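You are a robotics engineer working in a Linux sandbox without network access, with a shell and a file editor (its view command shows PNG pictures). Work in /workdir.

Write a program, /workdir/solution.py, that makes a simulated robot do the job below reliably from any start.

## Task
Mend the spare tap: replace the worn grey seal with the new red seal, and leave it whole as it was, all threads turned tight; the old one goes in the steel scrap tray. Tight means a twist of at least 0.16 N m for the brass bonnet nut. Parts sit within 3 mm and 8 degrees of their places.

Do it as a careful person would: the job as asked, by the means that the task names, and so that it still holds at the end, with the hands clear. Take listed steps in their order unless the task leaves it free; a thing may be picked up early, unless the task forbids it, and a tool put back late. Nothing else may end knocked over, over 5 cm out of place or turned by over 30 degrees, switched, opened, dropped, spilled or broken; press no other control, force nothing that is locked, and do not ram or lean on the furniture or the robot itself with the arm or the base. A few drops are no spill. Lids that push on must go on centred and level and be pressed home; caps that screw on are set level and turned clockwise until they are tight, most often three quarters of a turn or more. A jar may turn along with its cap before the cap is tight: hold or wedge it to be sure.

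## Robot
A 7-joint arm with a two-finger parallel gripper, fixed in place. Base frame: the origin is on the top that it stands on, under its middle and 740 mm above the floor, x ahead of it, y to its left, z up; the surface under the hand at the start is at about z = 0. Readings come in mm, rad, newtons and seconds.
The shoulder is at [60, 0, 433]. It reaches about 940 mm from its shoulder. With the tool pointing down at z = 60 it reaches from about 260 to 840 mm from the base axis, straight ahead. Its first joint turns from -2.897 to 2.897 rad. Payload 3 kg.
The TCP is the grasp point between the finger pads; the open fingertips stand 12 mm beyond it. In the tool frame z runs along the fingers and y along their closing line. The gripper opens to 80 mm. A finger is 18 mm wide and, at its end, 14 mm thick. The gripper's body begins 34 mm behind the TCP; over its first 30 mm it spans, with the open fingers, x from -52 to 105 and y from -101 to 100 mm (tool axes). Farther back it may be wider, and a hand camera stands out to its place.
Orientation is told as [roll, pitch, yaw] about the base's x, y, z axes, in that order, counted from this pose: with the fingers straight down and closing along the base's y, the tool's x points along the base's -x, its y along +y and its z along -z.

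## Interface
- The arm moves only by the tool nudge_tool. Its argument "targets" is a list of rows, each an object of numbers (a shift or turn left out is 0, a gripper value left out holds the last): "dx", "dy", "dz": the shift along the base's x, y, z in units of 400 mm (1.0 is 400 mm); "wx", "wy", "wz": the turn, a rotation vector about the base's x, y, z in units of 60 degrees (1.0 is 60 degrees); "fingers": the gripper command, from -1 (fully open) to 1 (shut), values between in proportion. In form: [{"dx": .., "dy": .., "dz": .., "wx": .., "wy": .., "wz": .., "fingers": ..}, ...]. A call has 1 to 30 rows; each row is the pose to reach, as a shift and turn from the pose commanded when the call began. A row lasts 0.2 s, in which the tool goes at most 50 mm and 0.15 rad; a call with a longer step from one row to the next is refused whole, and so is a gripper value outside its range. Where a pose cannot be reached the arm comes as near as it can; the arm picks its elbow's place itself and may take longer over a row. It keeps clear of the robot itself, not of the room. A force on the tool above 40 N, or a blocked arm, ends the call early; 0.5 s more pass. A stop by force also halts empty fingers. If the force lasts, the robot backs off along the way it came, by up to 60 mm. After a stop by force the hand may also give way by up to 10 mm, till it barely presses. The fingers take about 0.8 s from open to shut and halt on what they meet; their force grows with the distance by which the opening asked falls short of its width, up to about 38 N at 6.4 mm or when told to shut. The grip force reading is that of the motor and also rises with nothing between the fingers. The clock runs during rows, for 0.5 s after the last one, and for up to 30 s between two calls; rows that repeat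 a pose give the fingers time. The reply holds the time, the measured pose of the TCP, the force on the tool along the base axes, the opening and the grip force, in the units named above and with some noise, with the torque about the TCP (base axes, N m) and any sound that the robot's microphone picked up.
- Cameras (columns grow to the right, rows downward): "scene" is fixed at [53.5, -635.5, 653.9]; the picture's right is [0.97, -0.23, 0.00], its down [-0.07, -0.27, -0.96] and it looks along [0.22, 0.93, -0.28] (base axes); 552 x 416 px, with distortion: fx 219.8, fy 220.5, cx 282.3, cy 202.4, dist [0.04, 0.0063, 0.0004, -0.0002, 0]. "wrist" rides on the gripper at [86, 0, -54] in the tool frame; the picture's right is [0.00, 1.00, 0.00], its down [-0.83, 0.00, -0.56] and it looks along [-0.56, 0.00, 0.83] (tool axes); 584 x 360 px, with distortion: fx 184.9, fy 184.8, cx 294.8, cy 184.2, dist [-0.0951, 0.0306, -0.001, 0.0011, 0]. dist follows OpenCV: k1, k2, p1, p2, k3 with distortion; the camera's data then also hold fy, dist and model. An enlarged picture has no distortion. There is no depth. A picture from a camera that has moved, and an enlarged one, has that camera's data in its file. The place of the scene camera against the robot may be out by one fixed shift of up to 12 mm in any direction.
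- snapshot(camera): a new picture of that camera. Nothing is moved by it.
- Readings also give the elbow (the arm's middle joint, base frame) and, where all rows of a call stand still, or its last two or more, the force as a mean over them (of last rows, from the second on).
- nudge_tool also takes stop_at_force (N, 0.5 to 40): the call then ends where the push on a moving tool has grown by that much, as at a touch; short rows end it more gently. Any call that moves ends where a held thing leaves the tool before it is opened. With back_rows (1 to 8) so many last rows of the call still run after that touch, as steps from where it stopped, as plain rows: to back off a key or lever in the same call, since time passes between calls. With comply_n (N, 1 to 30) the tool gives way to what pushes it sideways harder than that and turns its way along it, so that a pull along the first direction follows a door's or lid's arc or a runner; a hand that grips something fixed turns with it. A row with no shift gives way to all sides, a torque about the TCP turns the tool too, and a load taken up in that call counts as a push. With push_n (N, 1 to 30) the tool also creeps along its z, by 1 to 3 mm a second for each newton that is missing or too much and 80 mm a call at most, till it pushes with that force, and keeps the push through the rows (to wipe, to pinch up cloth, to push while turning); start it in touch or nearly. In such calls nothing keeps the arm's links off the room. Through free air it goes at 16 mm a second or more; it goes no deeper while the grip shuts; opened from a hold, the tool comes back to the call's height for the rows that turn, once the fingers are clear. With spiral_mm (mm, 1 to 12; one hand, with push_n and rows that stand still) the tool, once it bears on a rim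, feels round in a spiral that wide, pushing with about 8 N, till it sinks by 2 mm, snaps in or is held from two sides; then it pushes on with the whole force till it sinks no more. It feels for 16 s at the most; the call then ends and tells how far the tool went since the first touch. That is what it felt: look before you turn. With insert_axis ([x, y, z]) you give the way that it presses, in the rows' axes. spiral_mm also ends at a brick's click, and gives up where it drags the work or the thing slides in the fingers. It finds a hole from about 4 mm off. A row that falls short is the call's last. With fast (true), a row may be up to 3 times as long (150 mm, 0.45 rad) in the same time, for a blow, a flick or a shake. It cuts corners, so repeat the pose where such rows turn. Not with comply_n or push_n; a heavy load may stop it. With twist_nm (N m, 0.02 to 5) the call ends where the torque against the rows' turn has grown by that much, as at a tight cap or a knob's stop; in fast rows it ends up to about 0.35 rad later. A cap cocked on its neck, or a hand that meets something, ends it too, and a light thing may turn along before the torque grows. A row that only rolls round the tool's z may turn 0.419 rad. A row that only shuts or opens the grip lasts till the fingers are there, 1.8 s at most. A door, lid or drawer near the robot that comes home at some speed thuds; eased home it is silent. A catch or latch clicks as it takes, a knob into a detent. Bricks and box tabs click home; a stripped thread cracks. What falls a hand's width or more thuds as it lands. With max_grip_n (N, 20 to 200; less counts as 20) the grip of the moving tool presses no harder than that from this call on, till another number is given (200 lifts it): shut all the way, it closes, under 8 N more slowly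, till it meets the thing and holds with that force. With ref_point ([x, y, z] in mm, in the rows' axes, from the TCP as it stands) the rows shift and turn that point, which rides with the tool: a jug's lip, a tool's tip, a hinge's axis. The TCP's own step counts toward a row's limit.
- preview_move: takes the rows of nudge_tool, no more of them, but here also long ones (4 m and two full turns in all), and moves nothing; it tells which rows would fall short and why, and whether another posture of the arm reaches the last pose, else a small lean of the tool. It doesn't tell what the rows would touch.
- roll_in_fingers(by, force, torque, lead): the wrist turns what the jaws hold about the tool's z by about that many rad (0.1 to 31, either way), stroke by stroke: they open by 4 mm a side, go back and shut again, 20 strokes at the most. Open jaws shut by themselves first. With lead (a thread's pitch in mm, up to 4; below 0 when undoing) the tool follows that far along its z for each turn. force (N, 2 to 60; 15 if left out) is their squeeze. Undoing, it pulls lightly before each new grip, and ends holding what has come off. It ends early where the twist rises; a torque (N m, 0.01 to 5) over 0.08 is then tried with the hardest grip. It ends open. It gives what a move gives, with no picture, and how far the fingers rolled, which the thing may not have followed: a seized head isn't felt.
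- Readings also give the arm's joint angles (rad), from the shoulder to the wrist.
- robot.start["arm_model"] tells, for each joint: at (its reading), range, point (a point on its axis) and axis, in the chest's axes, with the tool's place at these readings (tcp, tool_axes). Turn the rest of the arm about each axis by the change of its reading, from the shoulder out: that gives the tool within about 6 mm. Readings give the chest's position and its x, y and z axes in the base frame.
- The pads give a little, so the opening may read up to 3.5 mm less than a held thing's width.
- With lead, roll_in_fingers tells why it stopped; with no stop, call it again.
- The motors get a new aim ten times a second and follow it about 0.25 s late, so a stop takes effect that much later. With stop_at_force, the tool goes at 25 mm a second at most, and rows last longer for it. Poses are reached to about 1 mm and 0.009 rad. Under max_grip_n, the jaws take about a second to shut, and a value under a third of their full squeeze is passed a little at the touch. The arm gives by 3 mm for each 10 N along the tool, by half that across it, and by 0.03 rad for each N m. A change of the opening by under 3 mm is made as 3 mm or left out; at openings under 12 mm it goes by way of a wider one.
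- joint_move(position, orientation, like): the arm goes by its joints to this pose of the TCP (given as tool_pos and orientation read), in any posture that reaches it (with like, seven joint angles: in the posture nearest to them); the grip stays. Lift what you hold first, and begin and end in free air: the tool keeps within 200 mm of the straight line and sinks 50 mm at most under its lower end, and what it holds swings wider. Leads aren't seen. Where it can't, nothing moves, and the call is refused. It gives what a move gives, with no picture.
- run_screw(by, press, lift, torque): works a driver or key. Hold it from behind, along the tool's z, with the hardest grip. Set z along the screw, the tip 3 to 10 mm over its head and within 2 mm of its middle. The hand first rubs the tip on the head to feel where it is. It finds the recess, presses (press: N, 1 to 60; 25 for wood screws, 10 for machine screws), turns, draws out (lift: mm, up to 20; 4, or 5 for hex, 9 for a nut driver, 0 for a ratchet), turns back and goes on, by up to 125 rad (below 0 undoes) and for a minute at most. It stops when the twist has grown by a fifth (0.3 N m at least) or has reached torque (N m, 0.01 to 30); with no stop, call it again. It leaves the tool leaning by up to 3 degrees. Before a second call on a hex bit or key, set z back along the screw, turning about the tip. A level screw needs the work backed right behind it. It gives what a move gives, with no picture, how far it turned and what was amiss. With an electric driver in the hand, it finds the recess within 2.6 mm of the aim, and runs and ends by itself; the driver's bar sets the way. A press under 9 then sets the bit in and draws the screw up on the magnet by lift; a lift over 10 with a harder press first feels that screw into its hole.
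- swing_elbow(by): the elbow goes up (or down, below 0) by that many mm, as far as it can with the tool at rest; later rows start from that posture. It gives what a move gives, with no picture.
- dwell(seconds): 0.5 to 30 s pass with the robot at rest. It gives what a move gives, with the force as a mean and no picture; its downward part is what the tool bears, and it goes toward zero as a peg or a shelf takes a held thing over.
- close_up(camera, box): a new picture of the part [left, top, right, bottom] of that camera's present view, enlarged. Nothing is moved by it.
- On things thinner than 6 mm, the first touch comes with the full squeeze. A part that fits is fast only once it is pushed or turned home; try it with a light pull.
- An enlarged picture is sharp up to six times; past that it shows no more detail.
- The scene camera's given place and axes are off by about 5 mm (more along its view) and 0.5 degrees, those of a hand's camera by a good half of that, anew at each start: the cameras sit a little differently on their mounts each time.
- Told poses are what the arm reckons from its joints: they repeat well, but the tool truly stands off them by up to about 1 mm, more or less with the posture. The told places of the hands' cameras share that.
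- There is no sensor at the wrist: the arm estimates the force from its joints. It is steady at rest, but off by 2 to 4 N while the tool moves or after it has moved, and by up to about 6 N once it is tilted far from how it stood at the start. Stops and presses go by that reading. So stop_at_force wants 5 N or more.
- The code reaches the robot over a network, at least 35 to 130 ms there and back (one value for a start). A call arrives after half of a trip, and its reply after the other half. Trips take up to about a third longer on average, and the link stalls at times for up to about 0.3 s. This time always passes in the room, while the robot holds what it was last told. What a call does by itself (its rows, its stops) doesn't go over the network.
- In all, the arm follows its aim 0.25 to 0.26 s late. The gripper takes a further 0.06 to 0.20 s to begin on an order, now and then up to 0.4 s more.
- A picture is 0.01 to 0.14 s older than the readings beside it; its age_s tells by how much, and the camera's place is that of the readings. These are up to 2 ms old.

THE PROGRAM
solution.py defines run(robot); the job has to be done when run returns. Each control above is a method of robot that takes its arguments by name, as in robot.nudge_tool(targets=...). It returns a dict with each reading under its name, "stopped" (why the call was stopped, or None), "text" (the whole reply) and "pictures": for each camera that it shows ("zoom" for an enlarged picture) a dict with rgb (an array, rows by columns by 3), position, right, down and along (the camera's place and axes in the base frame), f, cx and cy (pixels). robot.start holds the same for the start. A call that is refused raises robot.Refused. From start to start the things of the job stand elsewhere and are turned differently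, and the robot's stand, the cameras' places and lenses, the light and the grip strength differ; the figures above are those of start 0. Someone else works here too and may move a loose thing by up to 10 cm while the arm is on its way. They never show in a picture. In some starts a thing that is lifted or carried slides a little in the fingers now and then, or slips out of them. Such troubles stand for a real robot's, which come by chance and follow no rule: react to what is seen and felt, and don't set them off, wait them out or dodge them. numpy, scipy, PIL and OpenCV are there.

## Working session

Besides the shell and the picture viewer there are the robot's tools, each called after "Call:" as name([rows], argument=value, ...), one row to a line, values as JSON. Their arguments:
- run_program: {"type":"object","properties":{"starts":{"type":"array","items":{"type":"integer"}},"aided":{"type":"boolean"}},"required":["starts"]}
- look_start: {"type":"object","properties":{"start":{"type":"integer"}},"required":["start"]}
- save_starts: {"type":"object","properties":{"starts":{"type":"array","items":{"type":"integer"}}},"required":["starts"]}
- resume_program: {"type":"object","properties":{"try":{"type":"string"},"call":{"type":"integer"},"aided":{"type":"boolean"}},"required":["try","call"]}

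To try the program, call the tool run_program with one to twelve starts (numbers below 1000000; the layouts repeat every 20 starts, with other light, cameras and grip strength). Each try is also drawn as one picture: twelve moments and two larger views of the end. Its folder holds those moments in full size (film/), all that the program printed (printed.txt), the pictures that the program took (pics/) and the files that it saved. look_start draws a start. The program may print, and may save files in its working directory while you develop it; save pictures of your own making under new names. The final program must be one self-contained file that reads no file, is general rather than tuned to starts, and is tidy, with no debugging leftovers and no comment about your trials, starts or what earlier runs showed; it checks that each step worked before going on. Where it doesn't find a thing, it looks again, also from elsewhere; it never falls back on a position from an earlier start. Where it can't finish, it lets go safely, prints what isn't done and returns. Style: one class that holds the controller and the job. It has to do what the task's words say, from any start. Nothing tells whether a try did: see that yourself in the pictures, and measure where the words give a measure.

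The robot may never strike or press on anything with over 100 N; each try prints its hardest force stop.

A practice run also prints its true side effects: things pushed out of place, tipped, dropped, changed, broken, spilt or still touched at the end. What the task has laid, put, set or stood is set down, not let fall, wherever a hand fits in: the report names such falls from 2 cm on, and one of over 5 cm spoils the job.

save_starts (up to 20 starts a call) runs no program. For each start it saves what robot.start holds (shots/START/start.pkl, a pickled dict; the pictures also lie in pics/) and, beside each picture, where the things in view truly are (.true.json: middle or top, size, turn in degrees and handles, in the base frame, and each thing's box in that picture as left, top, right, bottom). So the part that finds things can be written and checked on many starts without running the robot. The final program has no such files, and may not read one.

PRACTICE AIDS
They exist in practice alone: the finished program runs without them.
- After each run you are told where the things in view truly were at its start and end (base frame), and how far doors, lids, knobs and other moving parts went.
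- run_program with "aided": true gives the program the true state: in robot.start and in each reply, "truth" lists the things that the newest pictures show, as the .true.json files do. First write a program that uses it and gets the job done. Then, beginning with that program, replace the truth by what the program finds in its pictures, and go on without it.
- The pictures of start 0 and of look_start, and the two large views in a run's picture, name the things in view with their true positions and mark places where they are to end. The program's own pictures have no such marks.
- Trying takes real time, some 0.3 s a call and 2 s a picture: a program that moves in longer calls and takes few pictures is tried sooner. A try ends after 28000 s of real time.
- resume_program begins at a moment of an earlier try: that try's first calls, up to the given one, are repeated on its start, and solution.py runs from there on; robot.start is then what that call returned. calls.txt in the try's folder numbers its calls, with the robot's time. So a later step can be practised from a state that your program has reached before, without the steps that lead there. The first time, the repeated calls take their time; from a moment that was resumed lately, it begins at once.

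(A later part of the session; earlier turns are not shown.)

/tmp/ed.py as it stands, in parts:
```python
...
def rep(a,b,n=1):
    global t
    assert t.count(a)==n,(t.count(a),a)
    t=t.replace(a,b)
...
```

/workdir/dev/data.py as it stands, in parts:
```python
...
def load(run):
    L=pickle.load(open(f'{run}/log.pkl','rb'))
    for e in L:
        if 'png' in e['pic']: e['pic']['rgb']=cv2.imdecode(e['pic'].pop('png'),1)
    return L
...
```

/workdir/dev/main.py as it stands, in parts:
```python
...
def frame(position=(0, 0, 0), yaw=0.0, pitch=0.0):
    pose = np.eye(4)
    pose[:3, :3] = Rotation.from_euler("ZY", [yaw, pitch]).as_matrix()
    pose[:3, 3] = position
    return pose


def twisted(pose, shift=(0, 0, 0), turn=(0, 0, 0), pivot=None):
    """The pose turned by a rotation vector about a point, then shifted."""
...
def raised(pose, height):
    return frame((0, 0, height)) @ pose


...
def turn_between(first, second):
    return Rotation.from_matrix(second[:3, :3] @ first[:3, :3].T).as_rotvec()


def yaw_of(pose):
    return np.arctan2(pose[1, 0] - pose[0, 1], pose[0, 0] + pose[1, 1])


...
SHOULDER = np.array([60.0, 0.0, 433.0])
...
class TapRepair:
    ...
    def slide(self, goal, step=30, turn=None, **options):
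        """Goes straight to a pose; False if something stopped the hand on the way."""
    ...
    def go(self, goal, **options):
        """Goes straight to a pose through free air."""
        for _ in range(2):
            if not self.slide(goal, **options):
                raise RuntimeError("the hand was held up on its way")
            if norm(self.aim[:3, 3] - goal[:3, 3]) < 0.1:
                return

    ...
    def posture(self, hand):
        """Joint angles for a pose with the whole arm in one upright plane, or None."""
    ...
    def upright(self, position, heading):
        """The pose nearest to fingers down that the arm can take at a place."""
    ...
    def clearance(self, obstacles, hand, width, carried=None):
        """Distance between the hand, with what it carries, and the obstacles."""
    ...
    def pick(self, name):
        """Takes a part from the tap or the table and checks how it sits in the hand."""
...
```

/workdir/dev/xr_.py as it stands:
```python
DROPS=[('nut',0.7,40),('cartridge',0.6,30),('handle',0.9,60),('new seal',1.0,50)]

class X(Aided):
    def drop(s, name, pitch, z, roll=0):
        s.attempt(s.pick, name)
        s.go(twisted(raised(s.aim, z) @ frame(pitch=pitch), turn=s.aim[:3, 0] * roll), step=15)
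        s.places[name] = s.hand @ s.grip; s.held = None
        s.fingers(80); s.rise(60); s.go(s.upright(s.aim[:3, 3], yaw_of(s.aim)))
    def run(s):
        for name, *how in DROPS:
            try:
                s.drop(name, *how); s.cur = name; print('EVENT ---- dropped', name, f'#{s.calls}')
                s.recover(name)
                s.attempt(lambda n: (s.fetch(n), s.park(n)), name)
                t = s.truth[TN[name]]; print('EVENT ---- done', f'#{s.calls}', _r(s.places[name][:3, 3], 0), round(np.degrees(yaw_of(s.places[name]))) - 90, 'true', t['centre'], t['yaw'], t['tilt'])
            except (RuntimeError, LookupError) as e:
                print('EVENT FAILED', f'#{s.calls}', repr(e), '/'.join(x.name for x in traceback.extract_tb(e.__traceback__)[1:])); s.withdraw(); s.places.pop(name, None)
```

```bash
cd /workdir; sed -n 481,983p dev/main.py
```

```text
    @staticmethod
    def scale_at(view, point):
        """Pixels per mm at a point."""
        return view.focal[0] / max(apply(inv(view.camera), point)[2], 20)

    @staticmethod
    def project(view, points):
        local = (np.asarray(points, float) - view.camera[:3, 3]) @ view.camera[:3, :3]
        depth = np.maximum(local[..., 2], 1.0)
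        x, y = local[..., 0] / depth, local[..., 1] / depth
        if view.distortion is not None:
            k1, k2, p1, p2, k3 = view.distortion
            square = np.minimum(x * x + y * y, 9)
            radial = 1 + square * (k1 + square * (k2 + square * k3))
            x, y = (x * radial + 2 * p1 * x * y + p2 * (square + 2 * x * x),
                    y * radial + 2 * p2 * x * y + p1 * (square + 2 * y * y))
        return np.stack([x, y], -1) * view.focal + view.middle

    @staticmethod
    def sample(image, pixels, outside=None):
        pixels = pixels.astype(np.float32)
        border = cv2.BORDER_REPLICATE if outside is None else cv2.BORDER_CONSTANT
        return cv2.remap(image, pixels[..., 0], pixels[..., 1], cv2.INTER_LINEAR,
                         borderMode=border, borderValue=(outside or 0,) * 4)

    @staticmethod
    def likeness(view, colour):
        """A map that is high where the picture has this colour."""
        if colour not in view.maps:
            red, green, blue = cv2.split(cv2.GaussianBlur(view.rgb.astype(np.float32), (0, 0), 1.0))
            total = red + green + blue + 30
            if colour in ("black", "grey"):
                view.maps[colour] = -0.4 * np.log(np.maximum(np.maximum(red, green), blue) + 20)
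            else:
                view.maps[colour] = {"brass": 0.7 * (red + green - 2 * blue), "blue": blue - red,
                                     "white": red - blue, "red": red - green}[colour] / total
        return view.maps[colour]

    def outline(self, view, pieces, pose, others):
        """For each piece its colour, visible points of its outline and their normals in the picture."""
        for piece in pieces:
            pixels = self.project(view, apply(pose, piece.points))
            ring = ConvexHull(pixels, qhull_options="QJ").vertices
            sides = pixels[np.roll(ring, -1)] - pixels[ring]
            lengths = norm(sides, axis=1) + 1e-9
            run = np.r_[0, np.cumsum(lengths)]
            stations = np.arange(0.5, run[-1], max(4, run[-1] / 200))
            side = np.searchsorted(run, stations) - 1
            share = ((stations - run[side]) / lengths[side])[:, None]
            points = piece.points[ring[side]] * (1 - share) + piece.points[np.roll(ring, -1)[side]] * share
            normals = sides[side][:, ::-1] * [1, -1] / lengths[side, None]
            visible = np.ones(len(points), bool)
            backed = np.zeros(len(points), bool)
            for other, place in [(p, pose) for p in pieces if p is not piece] + others:
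                eye = apply(inv(place), view.camera[:3, 3])
                slope = (apply(inv(place) @ pose, points) - eye) @ other.planes[:, :3].T
                crossing = (0.6 - other.planes[:, 3] - other.planes[:, :3] @ eye) / np.where(slope == 0, 1e-9, slope)
                enters = np.where(slope < 0, crossing, -9).max(1)
                hit = enters < np.where(slope >= 0, crossing, 9).min(1)
                visible &= ~(hit & ((enters < 1) | (other.colour == piece.colour)))
                backed |= hit & (other.colour == "blue")
            if piece.colour == "white":
                visible &= backed
            inside = self.project(view, apply(pose, points))
            visible &= ((inside > 4) & (inside < np.array(view.rgb.shape[1::-1]) - 5)).all(1)
            if visible.any():
                yield piece.colour, points[visible], normals[visible]

    def edges(self, view, pieces, pose, others, reach):
        """Outline points, their normals, the nearest edges of the right colour and how clear these are."""
        steps = np.arange(-reach - 3, reach + 4)
        found = []
        for colour, points, normals in self.outline(view, pieces, pose, others):
            points = apply(pose, points)
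            pixels = self.project(view, points)
            profiles = self.sample(self.likeness(view, colour), pixels[:, None] + normals[:, None] * steps[:, None])
            fall = -gaussian_filter1d(profiles, 1.3, axis=1, order=1)
            merit = np.minimum(fall, 0.04 + 0.1 * fall) * np.exp(-0.5 * (steps / reach) ** 2)
            best = merit[:, 1:-1].argmax(1) + 1
            before, peak, after = (fall[np.arange(len(best)), best + k] for k in (-1, 0, 1))
            offset = steps[best] + np.clip(0.5 * (before - after) / np.minimum(before - 2 * peak + after, -1e-9), -1, 1)
            found.append((points, normals, pixels + normals * offset[:, None], np.clip(peak / 0.01 - 0.5, 0, 1)))
        return [np.concatenate(column) for column in zip(*found)]

    def shape(self, name):
        """A part's pieces; a seal in the hand is squeezed to the width of the opening."""
        spec = PARTS[name]
        if name != self.held or not name.endswith("seal"):
            return spec.pieces
        squeeze = inv(self.grip) @ np.diag([1, min(1, self.reply["width"] / 2 / spec.radius), 1, 1]) @ self.grip
        return [solid(piece.colour, apply(squeeze, piece.points)) for piece in spec.pieces]

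    def fit(self, view, name, pose, freedom, reaches=(5, 3, 2, 1.2, 0.8, 0.8)):
        """Moves a part's model onto its edges in a picture.

        freedom lists the shifts (0 to 2) and turns (3 to 5) allowed, along the hand's axes.
        Gives the pose and the share of the outline that lies on an edge.
        """
        pieces = self.shape(name)
        others = [(piece, self.tap) for piece in TAP_BODY] + [(STAND[0], frame())] + self.gripper_solids(view)
        others += [(piece, place) for other, place in self.places.items()
                   if other != name for piece in PARTS[other].pieces
                   if not self.on_tap(other) or PARTS[other].seat < PARTS[name].seat and other != "cartridge"]
        axes = view.hand[:3, :3] if name == self.held else frame(yaw=yaw_of(view.hand))[:3, :3]
        modes = np.kron(np.diag([1, 1 / 30]), axes.T)[list(freedom)]
        for reach in reaches:
            centre = apply(pose, pieces[0].points.mean(0))
            scale = self.scale_at(view, centre)
            found = self.edges(view, pieces, pose, others, max(2, int(reach * scale)))
            if not found or len(found[0]) < 12:
                return pose, 0.0
            points, normals, targets, clarity = found
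            pixels = self.project(view, points)
            misses = ((targets - pixels) * normals).sum(1) / scale
            slopes = np.stack([
                ((self.project(view, points + 0.1 * (mode[:3] + np.cross(mode[3:], points - centre))) - pixels)
                 * normals).sum(1) / (0.1 * scale) for mode in modes], 1)
            change = np.zeros(len(modes))
            for spread in (1, 0.6, 0.4, 0.3, 0.25):
                weights = clarity / (1 + ((misses - slopes @ change) / (spread * reach)) ** 2) ** 2
                change = np.linalg.solve((slopes.T * weights) @ slopes + 0.05 * np.eye(len(modes)),
                                         (slopes.T * weights) @ misses)
            motion = change @ modes
            pose = twisted(pose, motion[:3], motion[3:], centre)
        return pose, float(np.mean((abs(misses - slopes @ change) < max(0.6, 1 / scale)) & (clarity > 0.3)))

    def close_up_of(self, name, pose, margin=8):
        corners = apply(pose, PARTS[name].corners)
        return self.close_up(np.vstack([corners + margin * way for way in (*np.eye(3), *-np.eye(3))]))

    def fit_on_tap(self, view, name, guess):
        """Fits a part on the tap's axis, or beside it where it clearly sits askew."""
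        turn = (5,) * PARTS[name].keyed
        pose, match = self.fit(view, name, guess, (2,) + turn)
        if match < 0.85:
            askew, better = self.fit(view, name, guess, (0, 1, 2) + turn)
            offset = norm(askew[:2, 3] - self.tap[:2, 3])
            if better > match and offset < 12:
                return askew if offset > 2.5 else pose, better
        return pose, match

    def measure(self, name):
        """Looks closely at a resting part and puts its place right."""
        guess = self.places[name]
        view = self.close_up_of(name, guess)
        if self.on_tap(name):
            self.places[name], match = self.fit_on_tap(view, name, guess)
        else:
            turn = (5,) * (PARTS[name].keyed or not self.stands(name))
            self.places[name], match = self.fit(view, name, guess, (0, 1) + turn)
        if match < 0.6:
            raise LookupError(f"the {name} is not where it was")
        if name == "cartridge" and self.stands(name) and not self.on_tap(name):
            self.places[name] = self.rib_to_the_back(view, self.places[name])

    def rib_to_the_back(self, view, pose):
        """The cartridge's pose turned by quarters, which its square stem leaves open, to agree with its white rib."""
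        turned = [pose @ frame(yaw=quarter * np.pi / 2) for quarter in range(4)]
        contrasts = []
        for pose in turned:
            x, y, _ = apply(inv(pose), view.camera[:3, 3])
            stripes = np.array([[[-13.8 * np.cos(turn), 13.8 * np.sin(turn), z] for z in range(4, 18, 2)]
                                for turn in (0, -0.55, 0.55)])
            rib, *sides = self.sample(self.likeness(view, "white"), self.project(view, apply(pose, stripes))).mean(1)
            contrasts.append(rib - min(sides) if -x > 0.7 * abs(y) else np.nan)
        self.contrasts = contrasts
        if np.nanmax(contrasts) > 0.1:
            return turned[np.nanargmax(contrasts)]
        return turned[0 if np.isnan(contrasts[0]) else 1]

    def look_in_hand(self):
        """Measures how the held part sits between the fingers."""
        name, guess = self.held, self.hand @ self.grip
        view = self.close_up_of(name, guess)
        freedom = (0, 1) + (5,) * PARTS[name].keyed
        pose, match = self.fit(view, name, guess, freedom)
        if match < 0.8 or norm(pose[:3, 3] - guess[:3, 3]) > 1.5:
            pose, match = self.fit(view, name, guess, freedom + (2, 4))
        if match < 0.6:
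            raise LookupError(f"the {name} is not in the hand")
        self.grip = inv(view.hand) @ pose

    def in_picture(self, view, points):
        pixels = self.project(view, points)
        ahead = apply(inv(view.camera), points)[..., 2] > 0.3 * norm(points - view.camera[:3, 3], axis=-1)
        return ahead & ((pixels > 1) & (pixels < np.array(view.rgb.shape[1::-1]) - 2)).all(-1)

    def solids(self, without=()):
        """All that is known to stand on the table, as pieces with their poses."""
        things = [("stand", STAND, frame()), ("tap", TAP_BODY + [WOODEN_BLOCK], self.tap),
                  ("leaflet", [LEAFLET], self.leaflet), ("tray", [TRAY], self.tray)]
        things += [(name, PARTS[name].pieces, place) for name, place in self.places.items()]
        return [(piece, pose) for name, pieces, pose in things if pose is not None and name not in without
                for piece in pieces]

    @staticmethod
    def gripper_solids(view):
        fingers = [solid("black", [(x, side * (view.width / 2 + y), z) for x in (-9, 9)
                                   for y, z in ((0, -FINGERTIP), (14, -FINGERTIP), (0, 14), (22, 14))])
                   for side in (-1, 1)]
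        links = [block("grey", (-14, 14), side * np.array([view.width / 2 + 8, 100]), (12, 34)) for side in (-1, 1)]
        return [(piece, view.hand) for piece in fingers + links + [block("grey", (-22, 22), (-100, 100), (33.5, 50))]]

    @staticmethod
    def ground(centre, reach, z):
        """A level square grid of points."""
        steps = np.arange(-reach, reach + 1, GRID)
        return lattice(centre[0] + steps, centre[1] + steps, [z]).reshape(len(steps), len(steps), 3)

    def in_sight(self, view, grid, without=()):
        """Which points of a level grid the picture shows with nothing known in front of them."""
        eye, corner = view.camera[:3, 3], grid[0, 0]
        hidden = np.zeros(grid.shape[:2], np.uint8)
        held = [(piece, view.hand @ self.grip) for piece in PARTS[self.held].pieces] if self.held else []
        for piece, pose in self.solids(without) + self.gripper_solids(view) + held:
            rays = apply(pose, piece.points) - eye
            shadow = eye + rays * (corner[2] - eye[2]) / np.minimum(rays[:, 2:], -10)
            cv2.fillConvexPoly(hidden, cv2.convexHull(((shadow - corner)[:, 1::-1] / GRID).astype(np.int32)), 1)
        return self.in_picture(view, grid) & (cv2.dilate(hidden, np.ones((5, 5))) == 0)

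    def find_leaflet(self, views):
        """Leans a sheet of the leaflet's size so that it takes in most of the print that the pictures show."""
        across, along = np.meshgrid(np.linspace(-1.7, 1.7, 110), np.linspace(-1.0, 0.25, 42))
        local = np.c_[across.ravel(), along.ravel(), np.ones(across.size)]
        eyes, rays, inks = [], [], []
        for view in views:
            eye, ray = view.camera[:3, 3], local @ view.camera[:3, :3].T
            darkness = self.likeness(view, "black")
            marks = cv2.morphologyEx(darkness, cv2.MORPH_TOPHAT, np.ones((15, 15))) > 0.09
            ink = self.sample(cv2.blur(cv2.dilate(marks.astype(np.float32), np.ones((7, 7))), (7, 7)),
                              self.project(view, eye + 100 * ray)[None])[0]
            table = eye - ray * eye[2] / np.minimum(ray[:, 2:], -0.01)
            keep = self.in_picture(view, eye + 100 * ray) & (norm(table - self.tap[:3, 3], axis=1) > 90)
            eyes.append(np.tile(eye, (keep.sum(), 1))), rays.append(ray[keep]), inks.append(ink[keep] - 0.25)
        eyes, rays, inks = map(np.concatenate, (eyes, rays, inks))

        def cover(face):
            origin, ray = apply(inv(face), eyes), rays @ face[:3, :3]
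            normal = np.array([0, 265, -96])
            x, _, z = (origin - ray * ((origin @ normal) / np.maximum(ray @ normal, 1e-6))[:, None]).T
            on = (z > 0) & (z < 265) & (abs(x) < 600)
            sums = np.convolve(np.bincount((x[on] / 10 + 60).astype(int), inks[on], 120), np.ones(41), "same")
            return sums.max(), face @ frame((10 * sums.argmax() - 595, 0, 0))

        sheet = lattice(np.linspace(-180, 180, 60), [0], np.linspace(15, 240, 36)) @ [[1, 0, 0], [0, 1, 0], [0, 0.362, 1]]
        prints = [cv2.GaussianBlur(darkness, (0, 0), 1.5) - cv2.GaussianBlur(darkness, (0, 0), 7)
                  for darkness in (self.likeness(view, "black") for view in views)]

        def agreement(face):
            points = apply(face, sheet)[None]
            values = np.array([self.sample(image, self.project(view, points)) * self.in_picture(view, points)
                               for view, image in zip(views, prints)])
            return (values.sum(0) ** 2 - (values**2).sum(0)).sum()

        faces = [frame(self.tap[:3, 3], yaw) @ frame((0, distance, 0))
                 for yaw in np.arange(0, 6.28, 0.12) for distance in range(50, 400, 18)]
        amount, face = max(map(cover, faces), key=lambda found: found[0])
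        if amount > 80:
            faces = [face @ frame((0, shift, 0), turn) for shift in range(-60, 61, 6) for turn in np.arange(-9, 10) * 0.035]
            self.leaflet = cover(max(faces, key=agreement))[1] @ frame((0, -15, 0))
        self.amount = amount

    def map_table(self, views):
        """Notes how far each place is from the table's edge and from the leaflet."""
        grid = self.ground(self.tap[:2, 3], 600, 0)
        near = norm(grid - self.tap[:3, 3], axis=-1) < 200
        strange = count = 0
        for view in views:
            seen, pixels = self.in_sight(view, grid), self.project(view, grid)
            wood, dark = (self.sample(self.likeness(view, colour), pixels) for colour in ("brass", "black"))
            strange += seen & ((wood > np.median(wood[seen & near]) + 0.085) | (dark > np.median(dark[seen & near]) + 0.3))
            count += seen
        off = cv2.morphologyEx((strange > 0.5 * count).astype(np.uint8), cv2.MORPH_OPEN, np.ones((15, 15)))
        if self.leaflet is not None:
            x, y, _ = np.moveaxis(apply(inv(self.leaflet), grid), -1, 0)
            off[(y > 150) | (y > 0) & (abs(x) < 215)] = 1
        self.table = SimpleNamespace(corner=grid[0, 0], margin=GRID * cv2.distanceTransform(1 - off, cv2.DIST_L2, 5))

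    def table_margin(self, points):
        cells = (points - self.table.corner)[..., 1::-1] / GRID
        return self.sample(self.table.margin, np.atleast_3d(cells.T).T, outside=0).reshape(points.shape[:-1])

    def from_above(self, views, grid, colour, operation, size, without):
        """A filtered likeness on a level grid, as a mean over the pictures that show each point; NaN where none does."""
        total = count = 0
        for view in views:
            seen = self.in_sight(view, grid, without)
            likeness = self.sample(self.likeness(view, colour), self.project(view, grid))
            total += seen * cv2.morphologyEx(likeness, operation, np.ones((size, size)))
            count += seen
        return np.where(count > 0, total / np.maximum(count, 1), np.nan).astype(np.float32)

    def spot_tray(self, views, centre, reach):
        """The tray's pose from its rim, or None."""
        grid, patch = self.ground(centre, reach, 20), self.ground((0, 0), 90, 0)
        edges = self.from_above(views, grid, "black", cv2.MORPH_GRADIENT, 3, ["tray"])
        edges = np.nan_to_num(np.minimum(edges / 0.15, 1), nan=0.2)
        on_table = self.table_margin(grid) > 40
        best = 0.25, None
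        for yaw in np.arange(0, np.pi, 0.1):
            outside = (abs(apply(frame(yaw=-yaw), patch))[..., :2] - [55, 45]).max(-1)
            rim, clear = (outside > -7) & (outside < 0), (outside > 10) & (outside < 22) | (outside < -24)
            match = on_table * cv2.filter2D(edges, -1, rim / rim.sum() - clear / clear.sum())
            if match.max() > best[0]:
                best = match.max(), frame([*grid.reshape(-1, 3)[match.argmax(), :2], 0], yaw)
        self.amount = best[0]
        return best[1]

    def spot_colour(self, name, views, centre, reach):
        """Up to three places where the pictures show an unexplained patch of a part's colour, the clearest first."""
        spec = PARTS[name]
        grid = self.ground(centre, reach, min(spec.height / 2, 15))
        patches = self.from_above(views, grid, spec.pieces[0].colour, cv2.MORPH_TOPHAT, int(spec.radius + 5), [name, "tray"])
        patches = cv2.GaussianBlur(np.nan_to_num(patches), (0, 0), 0.5 * spec.radius / GRID) * (self.table_margin(grid) > 5)
        spots = []
        while len(spots) < 3 and patches.max() > 0.04:
            spots.append(grid.reshape(-1, 3)[patches.argmax()]); self.amounts = getattr(self, 'amounts', []) + [patches.max()]
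            patches[norm(grid - spots[-1], axis=-1) < 50] = 0
        return spots

    def floor_at(self, spot):
        for piece, pose, z in ((TRAY, self.tray, 4), (WOODEN_BLOCK, self.tap, 22)):
            if (piece.planes @ [*apply(inv(pose), [*spot[:2], 10]), 1] < 0).all():
                return z
        return 0

    @staticmethod
    def ways_to_lie(name):
        """The poses in which a part can come to rest on a level top at z = 0."""
        spec = PARTS[name]
        rolls = [0, np.pi / 2] + [np.pi] * (name not in ("cartridge", "old seal", "new seal")) + [-np.pi / 2] * (name == "handle")
        for roll in rolls:
            pose = twisted(frame(), turn=(roll, 0, 0))
            lying = abs(roll) == np.pi / 2
            if name == "handle" and lying:
                pose = frame(pitch=0.15) @ pose
            pose = raised(pose, -apply(pose, spec.pieces[0].points)[:, 2].min())
            for yaw in np.linspace(0, 2 * np.pi, 16 if lying or spec.keyed else 1, endpoint=False):
                yield frame(yaw=yaw) @ pose

    def recognise(self, name, spot):
        """Looks closely at a place and gives the pose in which the part lies there, or None."""
        spec = PARTS[name]
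        colour, reach = spec.pieces[0].colour, 25 + np.ptp(spec.corners, axis=0).max()
        self.travel(self.viewpoint(spot))
        view = self.close_up(np.vstack([spot + circle(0.8 * reach, z) for z in (0, spec.height / 2)]))
        grid = self.ground(spot, reach, spot[2])
        patch = np.nan_to_num(self.from_above([view], grid, colour, cv2.MORPH_TOPHAT, int(spec.radius + 12), [name, "tray"]))
        patch = cv2.GaussianBlur(patch, (0, 0), 1)
        peak = (patch - 0.002 * norm(grid - spot, axis=-1)).argmax()
        labels = cv2.connectedComponents((patch > 0.55 * patch.flat[peak]).astype(np.uint8))[1]
        eye = view.camera[:3, 3]
        ray = grid[labels == labels.flat[peak]].mean(0) - eye
        fits = []
        for pose in self.ways_to_lie(name):
            middle = apply(pose, spec.pieces[0].points.mean(0) + [10 * (name == "handle"), 0, 0])
            pose = twisted(pose, eye + ray * (middle[2] + self.floor_at(spot) - eye[2]) / ray[2] - middle)
            fits.append(self.fit(view, name, pose, (0, 1, 5), reaches=(10, 7, 5, 3, 2, 1.2, 0.8)))
        fits = sorted(fits, key=lambda found: -found[1])[:8]
        for freedom in (0, 1, 2, 5), range(6):
            for pose, _ in fits[:8] if best_of(fits)[1] < 0.9 else []:
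                refined = self.fit(view, name, pose, freedom)
                if -4 < apply(refined[0], spec.corners)[:, 2].min() - self.floor_at(spot) < 4:
                    fits.append(refined)
        pose, match = best_of(fits)
        self.amount = match
        return pose if match > 0.7 else None

    def tap_evidence(self, view, spots):
        """For each spot, how much the picture shows a black column of the tap's size on a wooden block there."""
        away = spots - view.camera[:3, 3] * [1, 1, 0]
        away /= norm(away, axis=-1, keepdims=True) + 1e-6
        side = np.cross(away, [0, 0, 1])

        def read(colour, *offsets):
            points = [spots + a * away + b * side + [0, 0, z] for a, b, z in offsets]
            return np.sort([self.sample(self.likeness(view, colour), self.project(view, p)) for p in points], 0)

        column = read("black", (-14, 0, 35), (0, -13, 70), (0, 13, 70), (0, -13, 130), (0, 13, 130), (0, 0, 166))
        around = read("black", (0, -43, 75), (0, 43, 75), (0, -43, 135), (0, 43, 135), (35, 0, 195), (-55, 0, 10))
        wood = read("brass", *[(36 * np.cos(a), 36 * np.sin(a), 20) for a in np.linspace(1.4, 4.9, 7)])[-3]
        table = read("brass", *[(105 * np.cos(a), 105 * np.sin(a), 0) for a in np.linspace(1.4, 4.9, 7)])[3]
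        evidence = np.clip((column[:2].mean(0) - around[-3:].mean(0)) / 0.25, -0.4, 1)
        evidence += np.clip((wood - table) / 0.08, 0, 1) * np.clip(evidence, 0, 1)
        return evidence * self.in_picture(view, spots) * self.in_picture(view, spots + [0, 0, 170])

    def find_dots(self, view, centre, leeway):
        """Pixels of the blue and the red dot on the handle, or None."""
        red, green, blue = cv2.split(cv2.GaussianBlur(view.rgb.astype(np.float32), (0, 0), 1.0))
        scale = self.scale_at(view, centre)
        radius = 2.2 * scale
        rows, columns = np.indices(red.shape)
        around = self.project(view, centre)
        dots = []
        for tint in (blue - red, red - green):
            blobs = cv2.GaussianBlur(tint, (0, 0), 0.6 * radius) - cv2.GaussianBlur(tint, (0, 0), 1.8 * radius)
            blobs[np.hypot(columns - around[0], rows - around[1]) > leeway * scale] = 0
            row, column = np.unravel_index(blobs.argmax(), blobs.shape)
            distance = np.hypot(columns - column, rows - row) / radius
            ground = np.median(tint[(distance > 1.5) & (distance < 2.2)])
            contrast = np.median(tint[distance < 0.4]) - ground
            if contrast < 6:
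                return None
            weights = (np.clip((tint - ground) / contrast, 0.25, 0.75) - 0.25) * (distance < 1.5)
            dots.append([(weights * columns).sum() / weights.sum(), (weights * rows).sum() / weights.sum()])
            around, leeway = dots[0], 13
        return np.array(dots)

    def calibrate(self, sightings):
        """Finds the tap's pose and the error of the camera's mount from the dots as seen from all sides."""
        if len(sightings) < 6:
            raise RuntimeError("the tap could not be measured")

        def misses(x):
            dots = apply(frame([x[6], x[7], 0], x[8]), DOTS)
            mount = twisted(self.mount, x[:3], x[3:6] / 200)
            rows = [x[:6] * [0.02, 0.02, 0.02, 0.06, 0.06, 0.06]]
            for view, pixels in sightings:
                view = self.moved_to(view, view.hand @ mount)
                rows.append((self.project(view, dots) - pixels).ravel() / self.scale_at(view, dots[0]))
            return np.concatenate(rows)

        starts = [np.r_[np.zeros(6), self.tap[:2, 3], yaw] for yaw in (0, 2.1, 4.2)]
        best = min((least_squares(misses, x, loss="soft_l1", f_scale=0.3) for x in starts), key=lambda r: r.cost)
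        if np.median(abs(best.fun)) > 0.5:
            raise RuntimeError("the tap could not be measured")
        self.mount = twisted(self.mount, best.x[:3], best.x[3:6] / 200)
        self.tap = frame([best.x[6], best.x[7], 0], best.x[8])

    # ----------------------------------------------------------------- the job

    def look_round(self, centre, count):
        """Pictures from high over a place, towards several sides."""
        azimuth, distance = self.bearing(centre)
        centre = SHOULDER[:2] + np.clip(distance, 330, 680) * np.array([np.cos(azimuth), np.sin(azimuth)])
        first = np.copysign(np.pi - np.pi / count, self.wrist_swing(self.aim[:3, 3], yaw_of(self.aim)))
        for swing in np.linspace(first, -first, count):
            self.travel(self.upright([*centre, LOOKOUT], azimuth - swing - WRIST_MIDDLE))
            yield self.snapshot()

    def find_tap(self):
        """Goes over the likeliest place of the tap till the dots of its handle show; gives its centre."""
        grid = self.ground(SHOULDER, 750, 0)
        reach = norm(grid[..., :2] - SHOULDER[:2], axis=-1)
        views = [self.view(self.robot.start["pictures"]["scene"], on_wrist=False), self.lens]
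        evidence = -9.0 * ((reach < 250) | (reach > 750))
        for attempt in range(10):
            evidence += sum(self.tap_evidence(view, grid) for view in views)
            spot = grid.reshape(-1, 3)[cv2.GaussianBlur(evidence, (0, 0), 2).argmax()]
            if evidence.max() < 0.8:
                views = list(self.look_round(apply(frame(SHOULDER, 1.1 * (attempt % 3 - 1)), [450, 0, 0]), 3))
            elif attempt == 0 or norm(spot[:2] - self.hand[:2, 3]) > 40:
                views = [next(self.look_round(spot, 4))]
            else:
                top = spot + [0, 0, DOTS[0, 2]]
                view = self.close_up(top + circle(45, 0))
                dots = self.find_dots(view, top, 40)
                if dots is not None:
                    ray = view.camera[:3, :3] @ [*(dots.mean(0) - view.middle) / view.focal, 1]
                    return (view.camera[:3, 3] + ray * (top[2] - view.camera[2, 3]) / ray[2])[:2]
                evidence[norm(grid - spot, axis=-1) < 30] -= 3
                views = list(self.look_round(spot, 3))
        raise RuntimeError("the tap was not found")

    def survey(self):
        """Finds the tap, measures it from all sides and maps what stands round it."""
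        self.fingers(80)
        centre = self.find_tap()
        top = np.r_[centre, DOTS[0, 2]]
        views, sightings = [], []

        def sight_dots():
            view = self.close_up(top + circle(25, 0))
            dots = self.find_dots(view, top, 18)
            if dots is not None:
                sightings.append((view, dots))

        for view in self.look_round(centre, 4):
            views.append(view)
            sight_dots()
        self.tap = frame([*centre, 0])
        self.find_leaflet(views)
        for z, view in zip((255, 205, 255, 205), views[::-1]):
            self.jump(self.upright([*centre, z], yaw_of(view.hand)))
            sight_dots()
        self.calibrate(sightings)
        spout = yaw_of(self.tap)
        self.heading = min(spout, spout + np.pi, key=lambda heading: abs(self.wrist_swing(centre, heading)))
        self.keyed_heading = min(spout + np.linspace(-0.5, 0.5, 11), key=lambda heading: abs(heading - spout) + 3 * max(
            0, abs(self.wrist_swing(centre, heading)) - 2.4))
        self.places = {name: raised(self.tap, spec.seat) for name, spec in PARTS.items() if name != "new seal"}
        views = [self.moved_to(view, view.hand @ self.mount) for view in views]
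        self.map_table(views)
        self.tray = self.spot_tray(views, centre, 420)
        if self.tray is None:
            self.find_tray(self.tap[:3, 3])
        spots = self.spot_colour("new seal", views, centre, 420)
        if spots:
            self.places["new seal"] = frame([*spots[0][:2], 0])
        else:
            self.find_part("new seal", self.tap)
```

```bash
cd /workdir; cat dev/debug.py; cat dev/dr.sh; cat dev/rs.sh; cat dev/mk.py; cat dev/show.py; cat dev/ed.py
```

```text
# ============================ development harness ============================
import sys, io, pickle, traceback, time as _time
TN = {"handle": "black tap handle", "shroud": "black shroud", "nut": "brass bonnet nut", "cartridge": "blue tap cartridge", "old seal": "worn grey seal", "new seal": "new red seal"}
def _r(x, n=1): return np.round(np.asarray(x, float), n).tolist()
class Logged(TapRepair):
    def __init__(s, robot):
        s.truth = {}; s.log = []; s.now = None; s.events = []; s.calls = 0; s.states = {}
        class Spy:
            def __getattr__(_, k):
                if k == 'start' and STATE: return {**robot.start, 'pictures': first['pictures']}
                f = getattr(robot, k)
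                if k in ('start', 'Refused'): return f
                def g(**a):
                    s.states[s.calls] = pickle.dumps(s.state()); s.calls += 1
                    r = f(**a); s.note(r); return r
                return g
        first = robot.snapshot(camera='wrist') if STATE else robot.start
        s.note(first)
        super().__init__(Spy())
        if STATE: vars(s).update({k: v for k, v in pickle.loads(STATE).items() if v is not None})
    def state(s):
        return {k: (dict((a, b.copy()) for a, b in v.items()) if k == 'places' else v) for k, v in vars(s).items() if k not in ('robot', 'log', 'now', 'events', 'calls', 'states', 'reply', 'hand', 'lens', 'truth', 'stopped', 'cur')}
    def stack(s):
        f = sys._getframe(2); o = []
        while f:
            n = f.f_code.co_name
            if n not in ('run', 'attempt', 'moved', 'nudge', 'read', '<genexpr>', '<module>', 'view', 'close_up', 'close_up_of', '<listcomp>', '<lambda>') and hasattr(TapRepair, n) and (not o or o[-1] != n): o.append(n)
            f = f.f_back
        return '/'.join(o[::-1])
    def note(s, reply):
        if reply.get('truth') is not None and reply.get('pictures'):
            s.now = reply['truth']
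            for t in reply['truth']: s.truth[t['name']] = t
        return reply
    def moved(s, reply, goal):
        r = reply
        extra = [l.split('; the commanded')[0][:150] for l in r['text'].split('\n') if l.split(':')[0] not in ('stops so far', 'time', 'tool_pos', 'orientation', 'wrist_force', 'torque', 'width', 'grip_force', 'joint angles', 'elbow', 'chest position', 'chest axes', "joints allow a turn about the tool's z of", 'mean force')]
        q = r['joint angles']
        print(f"#{s.calls} {r['time']:.0f}", s.stack(), r['tool_pos'], 'F', r['wrist_force'], 'w', r['width'], r['grip_force'], 'q', _r([q[2], q[4], q[6]], 2), *extra)
        super().moved(reply, goal)
    def view(s, picture, on_wrist=True):
        v = super().view(picture, on_wrist)
        q = {k: x for k, x in picture.items() if k != 'rgb'}; q['png'] = cv2.imencode('.png', picture['rgb'])[1]
        s.log.append(dict(tag=s.stack(), name=getattr(s, 'cur', None), pic=q, hand=s.hand.copy(), width=s.reply['width'], truth=s.now, q=s.reply['joint angles'], wrist=on_wrist,
                          call=s.calls, state=pickle.loads(pickle.dumps(s.state()))))
        return v
    def true_pose(s, name, fresh=False):
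        t = next((t for t in s.now or [] if t['name'] == TN[name]), None) if fresh else s.truth.get(TN[name])
        if t is None: return None, None
        yaw = np.radians(t['yaw'] + 90); c = np.array(t['centre'], float) - frame(yaw=yaw)[:3, :3] @ [{'handle': 31, 'cartridge': -2.3}.get(name, 0), 0, PARTS[name].height / 2]
        if name == 'handle' and t['tilt'] < 20: c[2] += 31 * np.sin(np.radians(t['tilt'])); c[:2] -= 12 * np.sin(np.radians(t['tilt'])) * np.array([np.cos(yaw), np.sin(yaw)])
        return frame(c, yaw), t
    def report(s, what, name, pose, match):
        T, t = s.true_pose(name, True); D = inv(s.hand) @ pose
        m = f"   {what} {name} match {match:.2f} at {_r(pose[:3, 3])} rel {_r(D[:3, 3])} rot {_r(np.degrees(Rotation.from_matrix(D[:3, :3]).as_euler('ZYX')[:2]))}"
        if T is not None: m += f" | err {_r(D[:3, 3] - (inv(s.hand) @ T)[:3, 3])} yaw {np.degrees(wrap(yaw_of(pose) - yaw_of(T))):.1f} truetilt {t['tilt']}"
        print(m); s.log[-1].setdefault('fits', []).append((name, pose, match))
    def fit(s, view, name, pose, freedom, *a, **k):
        p, m = super().fit(view, name, pose, freedom, *a, **k)
        if not a and not k and len(freedom) < 6: s.report('fit', name, p, m)
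        return p, m
    def calibrate(s, sightings):
        super().calibrate(sightings); T, t = s.true_pose('shroud')
        print('   cal', _r(s.mount[:3, 3], 1), 'tap', _r(s.tap[:2, 3]), round(np.degrees(yaw_of(s.tap)), 1), len(sightings), *([] if T is None else ['err', _r((inv(T) @ s.tap)[:2, 3]), round(np.degrees(wrap(yaw_of(s.tap) - yaw_of(T))), 1)]))
    def attempt(s, step, name):
        s.cur = name; print('=====', step.__name__, name)
        def spy(f):
            def g(n):
                try: return f(n)
                except LookupError as e:
                    print('EVENT', f"#{s.calls} {s.reply['time']:.0f}s", repr(e)[:60].replace('LookupError', ''), 'hand', _r(s.hand[:3, 3], 0), 'w', s.reply['width'], '<-', '/'.join(x.name for x in traceback.extract_tb(e.__traceback__)[1:] if x.name not in ('moved', 'nudge'))); raise
            return g
        return super().attempt(spy(step), name)
    def survey(s):
        super().survey(); T = s.truth; o = ''
        if 'scrap' in T and 'new red seal' in T: o = f"tray err {_r(s.tray[:2, 3] - T['scrap']['top'][:2], 0)} seal err {_r(s.places['new seal'][:2, 3] - T['new red seal']['centre'][:2], 0)}"
        print('   survey tray', _r(s.tray[:2, 3], 0), 'seal', _r(s.places['new seal'][:2, 3], 0), 'leaflet', None if s.leaflet is None else _r(s.leaflet[:2, 3], 0), _r(s.amounts, 2), o)
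    def recognise(s, name, spot):
        p = super().recognise(name, spot); T, t = s.true_pose(name, True)
        s.log[-1]['spot'] = spot; s.log[-1]['name'] = name
        print('EVENT recognise', name, _r(spot, 0), round(s.amount, 2), None if p is None else (_r(apply(p, [0, 0, PARTS[name].height / 2]), 0), 'yaw', round(np.degrees(yaw_of(p))) - 90, 'tilt', round(np.degrees(tilt_of(p)))), t and (t['centre'], t['yaw'], t['tilt']))
        return p
Aided = Logged
X = None
def run(robot):
    out = sys.stdout; sys.stdout = buf = io.StringIO(); t0 = _time.process_time()
    j = (X or (Aided if AIDED else Logged))(robot)
    try: j.run()
    except Exception: print('CRASH', traceback.format_exc()[-700:])
    finally:
        try: j.snapshot()
        except Exception: pass
        sys.stdout = out; text = buf.getvalue(); open('trace.txt', 'w').write(text); pickle.dump(j.log, open('log.pkl', 'wb')); j.states[j.calls] = pickle.dumps(j.state()); pickle.dump(j.states, open('states.pkl', 'wb'))
        for l in text.split('\n'):
            if l.startswith(('EVENT', 'Stopped', 'The tap')): print(l[:260].split('Not done')[0])
        if 'CRASH' in text: print(text[text.index('CRASH'):])
        print('cpu', round(_time.process_time() - t0))
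#!/bin/bash
cd /workdir; (echo "DROPS=$3"; cat dev/xd.py) > dev/xr_.py; python3 dev/mk.py 1 xr_.py $1 $2
#!/bin/bash
# rs.sh RUN CALL "steps python list"
cd /workdir; (echo "STEPS=$3"; cat dev/xr.py) > dev/xr_.py; python3 dev/mk.py 1 xr_.py $1 $2
"""mk.py AIDED [xfile [run call|L<index>]] -> solution.py"""
import sys,pickle,os
a=sys.argv[1:]; state=b''
if len(a)>2:
    run='/workdir/runs/'+a[2]
    if a[3][0]=='L': state=pickle.dumps(pickle.load(open(run+'/log.pkl','rb'))[int(a[3][1:])]['state'])
    else: state=pickle.load(open(run+'/states.pkl','rb'))[int(a[3])]
t=open('/workdir/dev/main.py').read()+f'AIDED={a[0]}\nSTATE={state!r}\n'+open('/workdir/dev/debug.py').read()
if len(a)>1 and a[1]!='-': t+=open('/workdir/dev/'+a[1]).read()
open('/workdir/solution.py','w').write(t); compile(t,'s','exec'); print('built')
from off import *
import sys,re
ims=[];lab=[]
L=load('/workdir/runs/'+sys.argv[1]); j=job(L)
for i,e in enumerate(L):
    if re.search(sys.argv[2],f"{e['name']} {e['tag']}"):
        j.mount=e['state']['mount']; v=at(j,e); im=v.rgb
        if e.get('fits') and not e['tag'].endswith('recognise'): im=overlay(j,v,PARTS[e['name']].pieces,e['fits'][-1][1])
        elif e['tag'].endswith('recognise') and i+1<len(L) and e['name'] in L[i+1]['state']['places']: im=overlay(j,v,PARTS[e['name']].pieces,L[i+1]['state']['places'][e['name']])
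        ims.append(im); lab.append(f"{e['call']} {e['tag'][-12:]}")
montage(ims[:int(sys.argv[5]) if len(sys.argv)>5 else 99],int(sys.argv[3]),float(sys.argv[4]),labels=lab,gamma=0.7)
import sys
p='/workdir/dev/main.py'; t=open(p).read()
def rep(a,b,n=1):
    global t
    assert t.count(a)==n,(t.count(a),a)
    t=t.replace(a,b)
exec(open(sys.argv[1]).read())
compile(t,'m','exec'); open(p,'w').write(t); print('ok')
```

```bash
cd /workdir; cat dev/xd.py; ls runs | tail -12; grep -l "robot's body" runs/*/trace.txt; for f in $(grep -l "robot's body" runs/04[34]*/trace.txt); do echo $f; grep -v "^   fit" $f | grep -B6 -A3 "robot's body" | cut -c1-330; done
```

```text
class X(Aided):
    def drop(s, name, pitch, z, roll=0):
        s.attempt(s.pick, name)
        s.go(twisted(raised(s.aim, z) @ frame(pitch=pitch), turn=s.aim[:3, 0] * roll), step=15)
        s.places[name] = s.hand @ s.grip; s.held = None
        s.fingers(80); s.rise(60); s.go(s.upright(s.aim[:3, 3], yaw_of(s.aim)))
    def run(s):
        for name, *how in DROPS:
            try:
                s.drop(name, *how); s.cur = name; print('EVENT ---- dropped', name, f'#{s.calls}')
                s.recover(name)
                s.attempt(lambda n: (s.fetch(n), s.park(n)), name)
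                t = s.truth[TN[name]]; print('EVENT ---- done', f'#{s.calls}', _r(s.places[name][:3, 3], 0), round(np.degrees(yaw_of(s.places[name]))) - 90, 'true', t['centre'], t['yaw'], t['tilt'])
            except (RuntimeError, LookupError) as e:
                print('EVENT FAILED', f'#{s.calls}', repr(e), '/'.join(x.name for x in traceback.extract_tb(e.__traceback__)[1:])); s.withdraw(); s.places.pop(name, None)
040_start103
040_start104
040_start108
040_start111
040_start112
040_start115
040_start116
040_start117
041_start108
042_start108
043_start116
044_start116
runs/044_start116/trace.txt
runs/044_start116/trace.txt
#130 523 recover/find_part/search_grounds/look_round/travel/jump [25.6, 442.9, 349.9] F [0.1, 0.6, 0.7] w 49.6 0.0 q [0.1, 0.03, 0.76]
#132 524 recover/find_part/recognise/travel/jump [-29.2, 433.6, 349.8] F [0.7, 1.0, 0.9] w 49.6 0.0 q [0.0, 0.0, 0.83]
#133 527 recover/find_part/recognise/travel/go/slide [-29.1, 434.0, 140.2] F [0.2, -0.2, 1.6] w 49.6 0.1 q [-0.0, 0.01, 0.83]
EVENT recognise cartridge [-29.0, 434.0, 15.0] 0.97 ([-33.0, 435.0, 14.0], 'yaw', -176, 'tilt', 90) ([-33.0, 434.0, 16.0], 94.0, 90)
===== <lambda> cartridge
#135 530 fetch/pick/reach_for/travel/jump [-73.1, 431.9, 140.3] F [-0.6, 0.3, -0.3] w 49.6 0.2 q [-0.01, 0.02, 1.78]
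#136 532 fetch/pick/reach_for/travel/go/slide [-73.2, 431.7, 140.3] F [0.2, -0.4, 0.7] w 49.6 0.0 q [-0.35, -0.12, 1.99] out of reach, approached as far as the arm can: row 3 (row 3: the arm would meet the robot's body; short by 0.0 mm and 0.087 rad)
#137 532 fetch/pick/reach_for/travel/go/slide [-73.0, 431.5, 138.7] F [-0.1, -0.4, 0.8] w 49.6 0.0 q [-0.35, -0.12, 1.99] out of reach, approached as far as the arm can: row 1 (row 1: the arm would meet the robot's body; short by 15.0 mm and 0.035 rad)
EVENT FAILED #137 RuntimeError('the hand was held up on its way') attempt/attempt/g/<lambda>/fetch/pick/reach_for/travel/go
#138 535 withdraw/back_off/slide [-99.3, 431.6, 289.1] F [0.9, 1.2, -0.8] w 49.6 0.0 q [-0.44, -0.25, 2.07]
===== pick handle
```

```bash
cd /workdir; grep -v "^   fit" runs/044_start116/trace.txt | sed -n '/^#13[3-8] /p' | cut -c1-200; grep -n "^13[4-8]\b" runs/044_start116/calls.txt | cut -c1-600 | head; sed -n 1,3p runs/044_start116/calls.txt | cut -c1-300; ./p - <<'E'
import pickle
s=pickle.load(open('/workdir/runs/044_start116/states.pkl','rb'))
import numpy as np
np.set_printoptions(precision=2,suppress=True)
st=pickle.loads(s[135]); print(st['aim']); print(st['tap']); print({k:v[:3,3] for k,v in st['places'].items()})
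import json
E
grep -h "robot's body\|would meet" runs/*/trace.txt | wc -l; grep -h "out of reach" runs/03[5-9]*/trace.txt runs/04*/trace.txt | cut -c1-330 | head -20
```

```text
#133 527 recover/find_part/recognise/travel/go/slide [-29.1, 434.0, 140.2] F [0.2, -0.2, 1.6] w 49.6 0.1 q [-0.0, 0.01, 0.83]
#135 530 fetch/pick/reach_for/travel/jump [-73.1, 431.9, 140.3] F [-0.6, 0.3, -0.3] w 49.6 0.2 q [-0.01, 0.02, 1.78]
#136 532 fetch/pick/reach_for/travel/go/slide [-73.2, 431.7, 140.3] F [0.2, -0.4, 0.7] w 49.6 0.0 q [-0.35, -0.12, 1.99] out of reach, approached as far as the arm can: row 3 (row 3: the arm would mee
#137 532 fetch/pick/reach_for/travel/go/slide [-73.0, 431.5, 138.7] F [-0.1, -0.4, 0.8] w 49.6 0.0 q [-0.35, -0.12, 1.99] out of reach, approached as far as the arm can: row 1 (row 1: the arm would me
#138 535 withdraw/back_off/slide [-99.3, 431.6, 289.1] F [0.9, 1.2, -0.8] w 49.6 0.0 q [-0.44, -0.25, 2.07]
134:134 298.1 s nudge_tool
135:135 301.0 s nudge_tool
136:136 301.9 s nudge_tool
137:137 302.0 s close_up
138:138 302.9 s nudge_tool
1 0.8 s nudge_tool
2 3.1 s joint_move
3 3.9 s nudge_tool
[[  1.    -0.07   0.   -72.92]
 [  0.07   1.     0.   432.06]
 [  0.     0.     1.   140.  ]
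 [  0.     0.     0.     1.  ]]
[[ -0.42   0.91   0.   293.73]
 [ -0.91  -0.42  -0.   413.69]
 [ -0.     0.     1.     0.  ]
 [  0.     0.     0.     1.  ]]
{'new seal': array([329.93, 532.98,   0.  ]), 'handle': array([159.56, 509.5 ,   0.  ]), 'shroud': array([110.64, 365.3 ,   0.  ]), 'old seal': array([471.48, 605.58,   4.  ]), 'nut': array([238.21, 621.56,   0.  ]), 'cartridge': array([ -0.03, 437.32,  13.8 ])}
2
#284 594 put_on/fetch/pick/reach_for/travel/go/slide [148.8, -761.6, 140.1] F [1.2, -1.3, 0.3] w 74.1 0.1 q [-0.04, 0.01, -0.23] out of reach, approached as far as the arm can: row 3 (row 3: the arm is stretched; short by 0.0 mm and 0.087 rad)
#285 595 put_on/fetch/pick/reach_for/travel/go/slide [148.3, -760.2, 138.0] F [2.1, -1.0, 0.4] w 74.1 0.1 q [-0.05, 0.0, -0.23] out of reach, approached as far as the arm can: row 1 (row 1: the arm is stretched; short by 14.0 mm and 0.052 rad)
#155 548 fetch/set_down/tumble/go/slide [53.4, 568.5, 61.0] F [-1.0, 1.1, 0.6] w 65.5 0.0 q [0.03, -0.03, 0.0] out of reach, approached as far as the arm can: row 5 (row 5: the arm is stretched; short by 8.0 mm and 0.0 rad)
#156 549 withdraw/slide [53.5, 568.2, 61.0] F [-1.0, 1.2, 0.6] w 65.5 0.0 q [0.03, -0.03, 0.0] out of reach, approached as far as the arm can: row 1 (row 1: the arm is stretched; short by 14.0 mm and 0.0 rad)
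#157 550 pick/reach_for/travel/go/slide [53.6, 569.0, 63.0] F [-0.9, 1.0, 0.3] w 65.5 0.1 q [0.03, -0.03, 0.0] out of reach, approached as far as the arm can: row 1 (row 1: the arm is stretched; short by 24.0 mm and 0.0 rad)
#158 550 withdraw/slide [53.6, 569.8, 64.2] F [-0.5, 1.2, 0.7] w 65.5 0.0 q [0.03, -0.03, 0.0] out of reach, approached as far as the arm can: row 1 (row 1: the arm is stretched; short by 14.0 mm and 0.0 rad)
#161 556 withdraw/slide [88.2, 631.8, 72.9] F [0.2, 1.6, 0.0] w 60.3 0.1 q [0.0, 0.01, -0.72] out of reach, approached as far as the arm can: row 4 (row 4: the arm is stretched; short by 8.0 mm and 0.0 rad)
#136 532 fetch/pick/reach_for/travel/go/slide [-73.2, 431.7, 140.3] F [0.2, -0.4, 0.7] w 49.6 0.0 q [-0.35, -0.12, 1.99] out of reach, approached as far as the arm can: row 3 (row 3: the arm would meet the robot's body; short by 0.0 mm and 0.087 rad)
#137 532 fetch/pick/reach_for/travel/go/slide [-73.0, 431.5, 138.7] F [-0.1, -0.4, 0.8] w 49.6 0.0 q [-0.35, -0.12, 1.99] out of reach, approached as far as the arm can: row 1 (row 1: the arm would meet the robot's body; short by 15.0 mm and 0.035 rad)
```

```bash
cd /workdir; cat > /tmp/e.py <<'E'
rep('''        self.places = {}
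        self.held = self.grip = None
''','''        self.places = {}
        self.barred = []
        self.held = self.grip = None
''')
rep('''        self.aim = self.hand.copy()
        if goal is not None and not self.stopped:
''','''        self.aim = self.hand.copy()
        if goal is not None and "out of reach" in self.stopped:
            self.barred.append(goal)
        if goal is not None and not self.stopped:
''')
rep('''                raise RuntimeError("the hand was held up on its way")''','''                raise LookupError("the hand was held up on its way")''')
rep('''            self.go(raised(self.aim @ frame((0, 0, 15)), 140 - self.aim[2, 3]), step=12)
            self.go(self.upright(self.aim[:3, 3], yaw_of(self.aim)))
''','''            self.slide(self.aim @ frame((0, 0, 35)), step=6)
            inwards = np.r_[SHOULDER[:2] - self.aim[:2, 3], 0]
            self.slide(twisted(self.aim, 15 * inwards / norm(inwards) + [0, 0, 140 - self.aim[2, 3]]), step=12)
            self.go(self.upright(self.aim[:3, 3], yaw_of(self.aim)))
''')
rep('''            room = self.clearance(obstacles, hand, width, carried)
            cost += 200''','''            if any(norm(pose[:3, 3] - hand[:3, 3]) < 130 and norm(turn_between(pose, hand)) < 0.14
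                   for pose in self.barred):
                continue
            room = self.clearance(obstacles, hand, width, carried)
            cost += 200''')
rep('''self.posture(raised(hand @ frame((0, 0, 20)), 140 - z))]''','''self.posture(raised(hand @ frame((0, 0, 35)), 140 - z))]''')
rep('''        for _ in range(6):
            self.pick(name)''','''        for _ in range(8):
            self.pick(name)''')
E
python3 dev/ed.py /tmp/e.py
grep -h "EVENT\|tumble" runs/044_start116/trace.txt | grep -v "^   " | cut -c1-210 | sed -n 1,200p | grep -A60 "dropped handle" | grep "EVENT" | head -30; grep -h "stopped\b" runs/044_start116/trace.txt | head -2; grep -c . runs/044_start116/trace.txt; ./p - <<'E'
import pickle
print([k for k in pickle.loads(pickle.load(open('/workdir/runs/044_start116/states.pkl','rb'))[10])])
E
```

```text
ok
EVENT ---- dropped handle #153
EVENT recognise handle [224.0, 448.0, 12.0] 0.68 None ([208.0, 422.0, 12.0], -29.0, 180)
EVENT recognise handle [197.0, 403.0, 12.0] 0.76 ([224.0, 451.0, 10.0], 'yaw', 14, 'tilt', 180) ([208.0, 422.0, 12.0], -29.0, 180)
EVENT recognise handle [77.0, 500.0, 12.0] 1.0 ([81.0, 509.0, 16.0], 'yaw', -106, 'tilt', 90) ([110.0, 505.0, 14.0], 173.0, 90)
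EVENT recognise handle [145.0, 477.0, 12.0] 0.96 ([134.0, 431.0, 12.0], 'yaw', -180, 'tilt', 180) ([164.0, 423.0, 12.0], 77.0, 180)
EVENT recognise handle [74.0, 499.0, 12.0] 0.87 ([73.0, 508.0, 16.0], 'yaw', -259, 'tilt', 97) ([42.0, 506.0, 14.0], -129.0, 98)
EVENT recognise handle [155.0, 494.0, 12.0] 0.88 ([158.0, 499.0, 16.0], 'yaw', 85, 'tilt', 97) ([126.0, 504.0, 14.0], -142.0, 98)
#40 383 fetch/set_down/tumble/lower/slide [54.0, 526.9, 33.3] F [-1.0, 1.0, 1.8] w 44.4 34.2 q [0.04, -0.04, 0.02] stopped in row 6: the force on the tool changed by as much as was asked
#63 424 fetch/set_down/tumble/lower/slide [238.6, 621.4, 21.8] F [-0.5, 0.2, -1.9] w 44.1 33.8 q [0.06, -0.06, -3.11] stopped in row 6: the force on the tool changed by as much as was asked
393
['aim', 'mount', 'tap', 'tray', 'leaflet', 'table', 'heading', 'keyed_heading', 'places', 'held', 'grip', 'nut_undone', 'amount', 'amounts']
```

```bash
cd /workdir; cat > /tmp/e.py <<'E'
rep('''        if goal is not None and "out of reach" in self.stopped:
            self.barred.append(goal)
''','''        if goal is not None and "out of reach" in reply["text"]:
            self.stopped = self.stopped or "out of reach"
            self.barred.append(goal)
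''')
E
python3 dev/ed.py /tmp/e.py; dev/dr.sh 040_start116 150 "[('cartridge',0.7,50),('handle',0.5,90,0.9)]"
```

```text
ok
built
```

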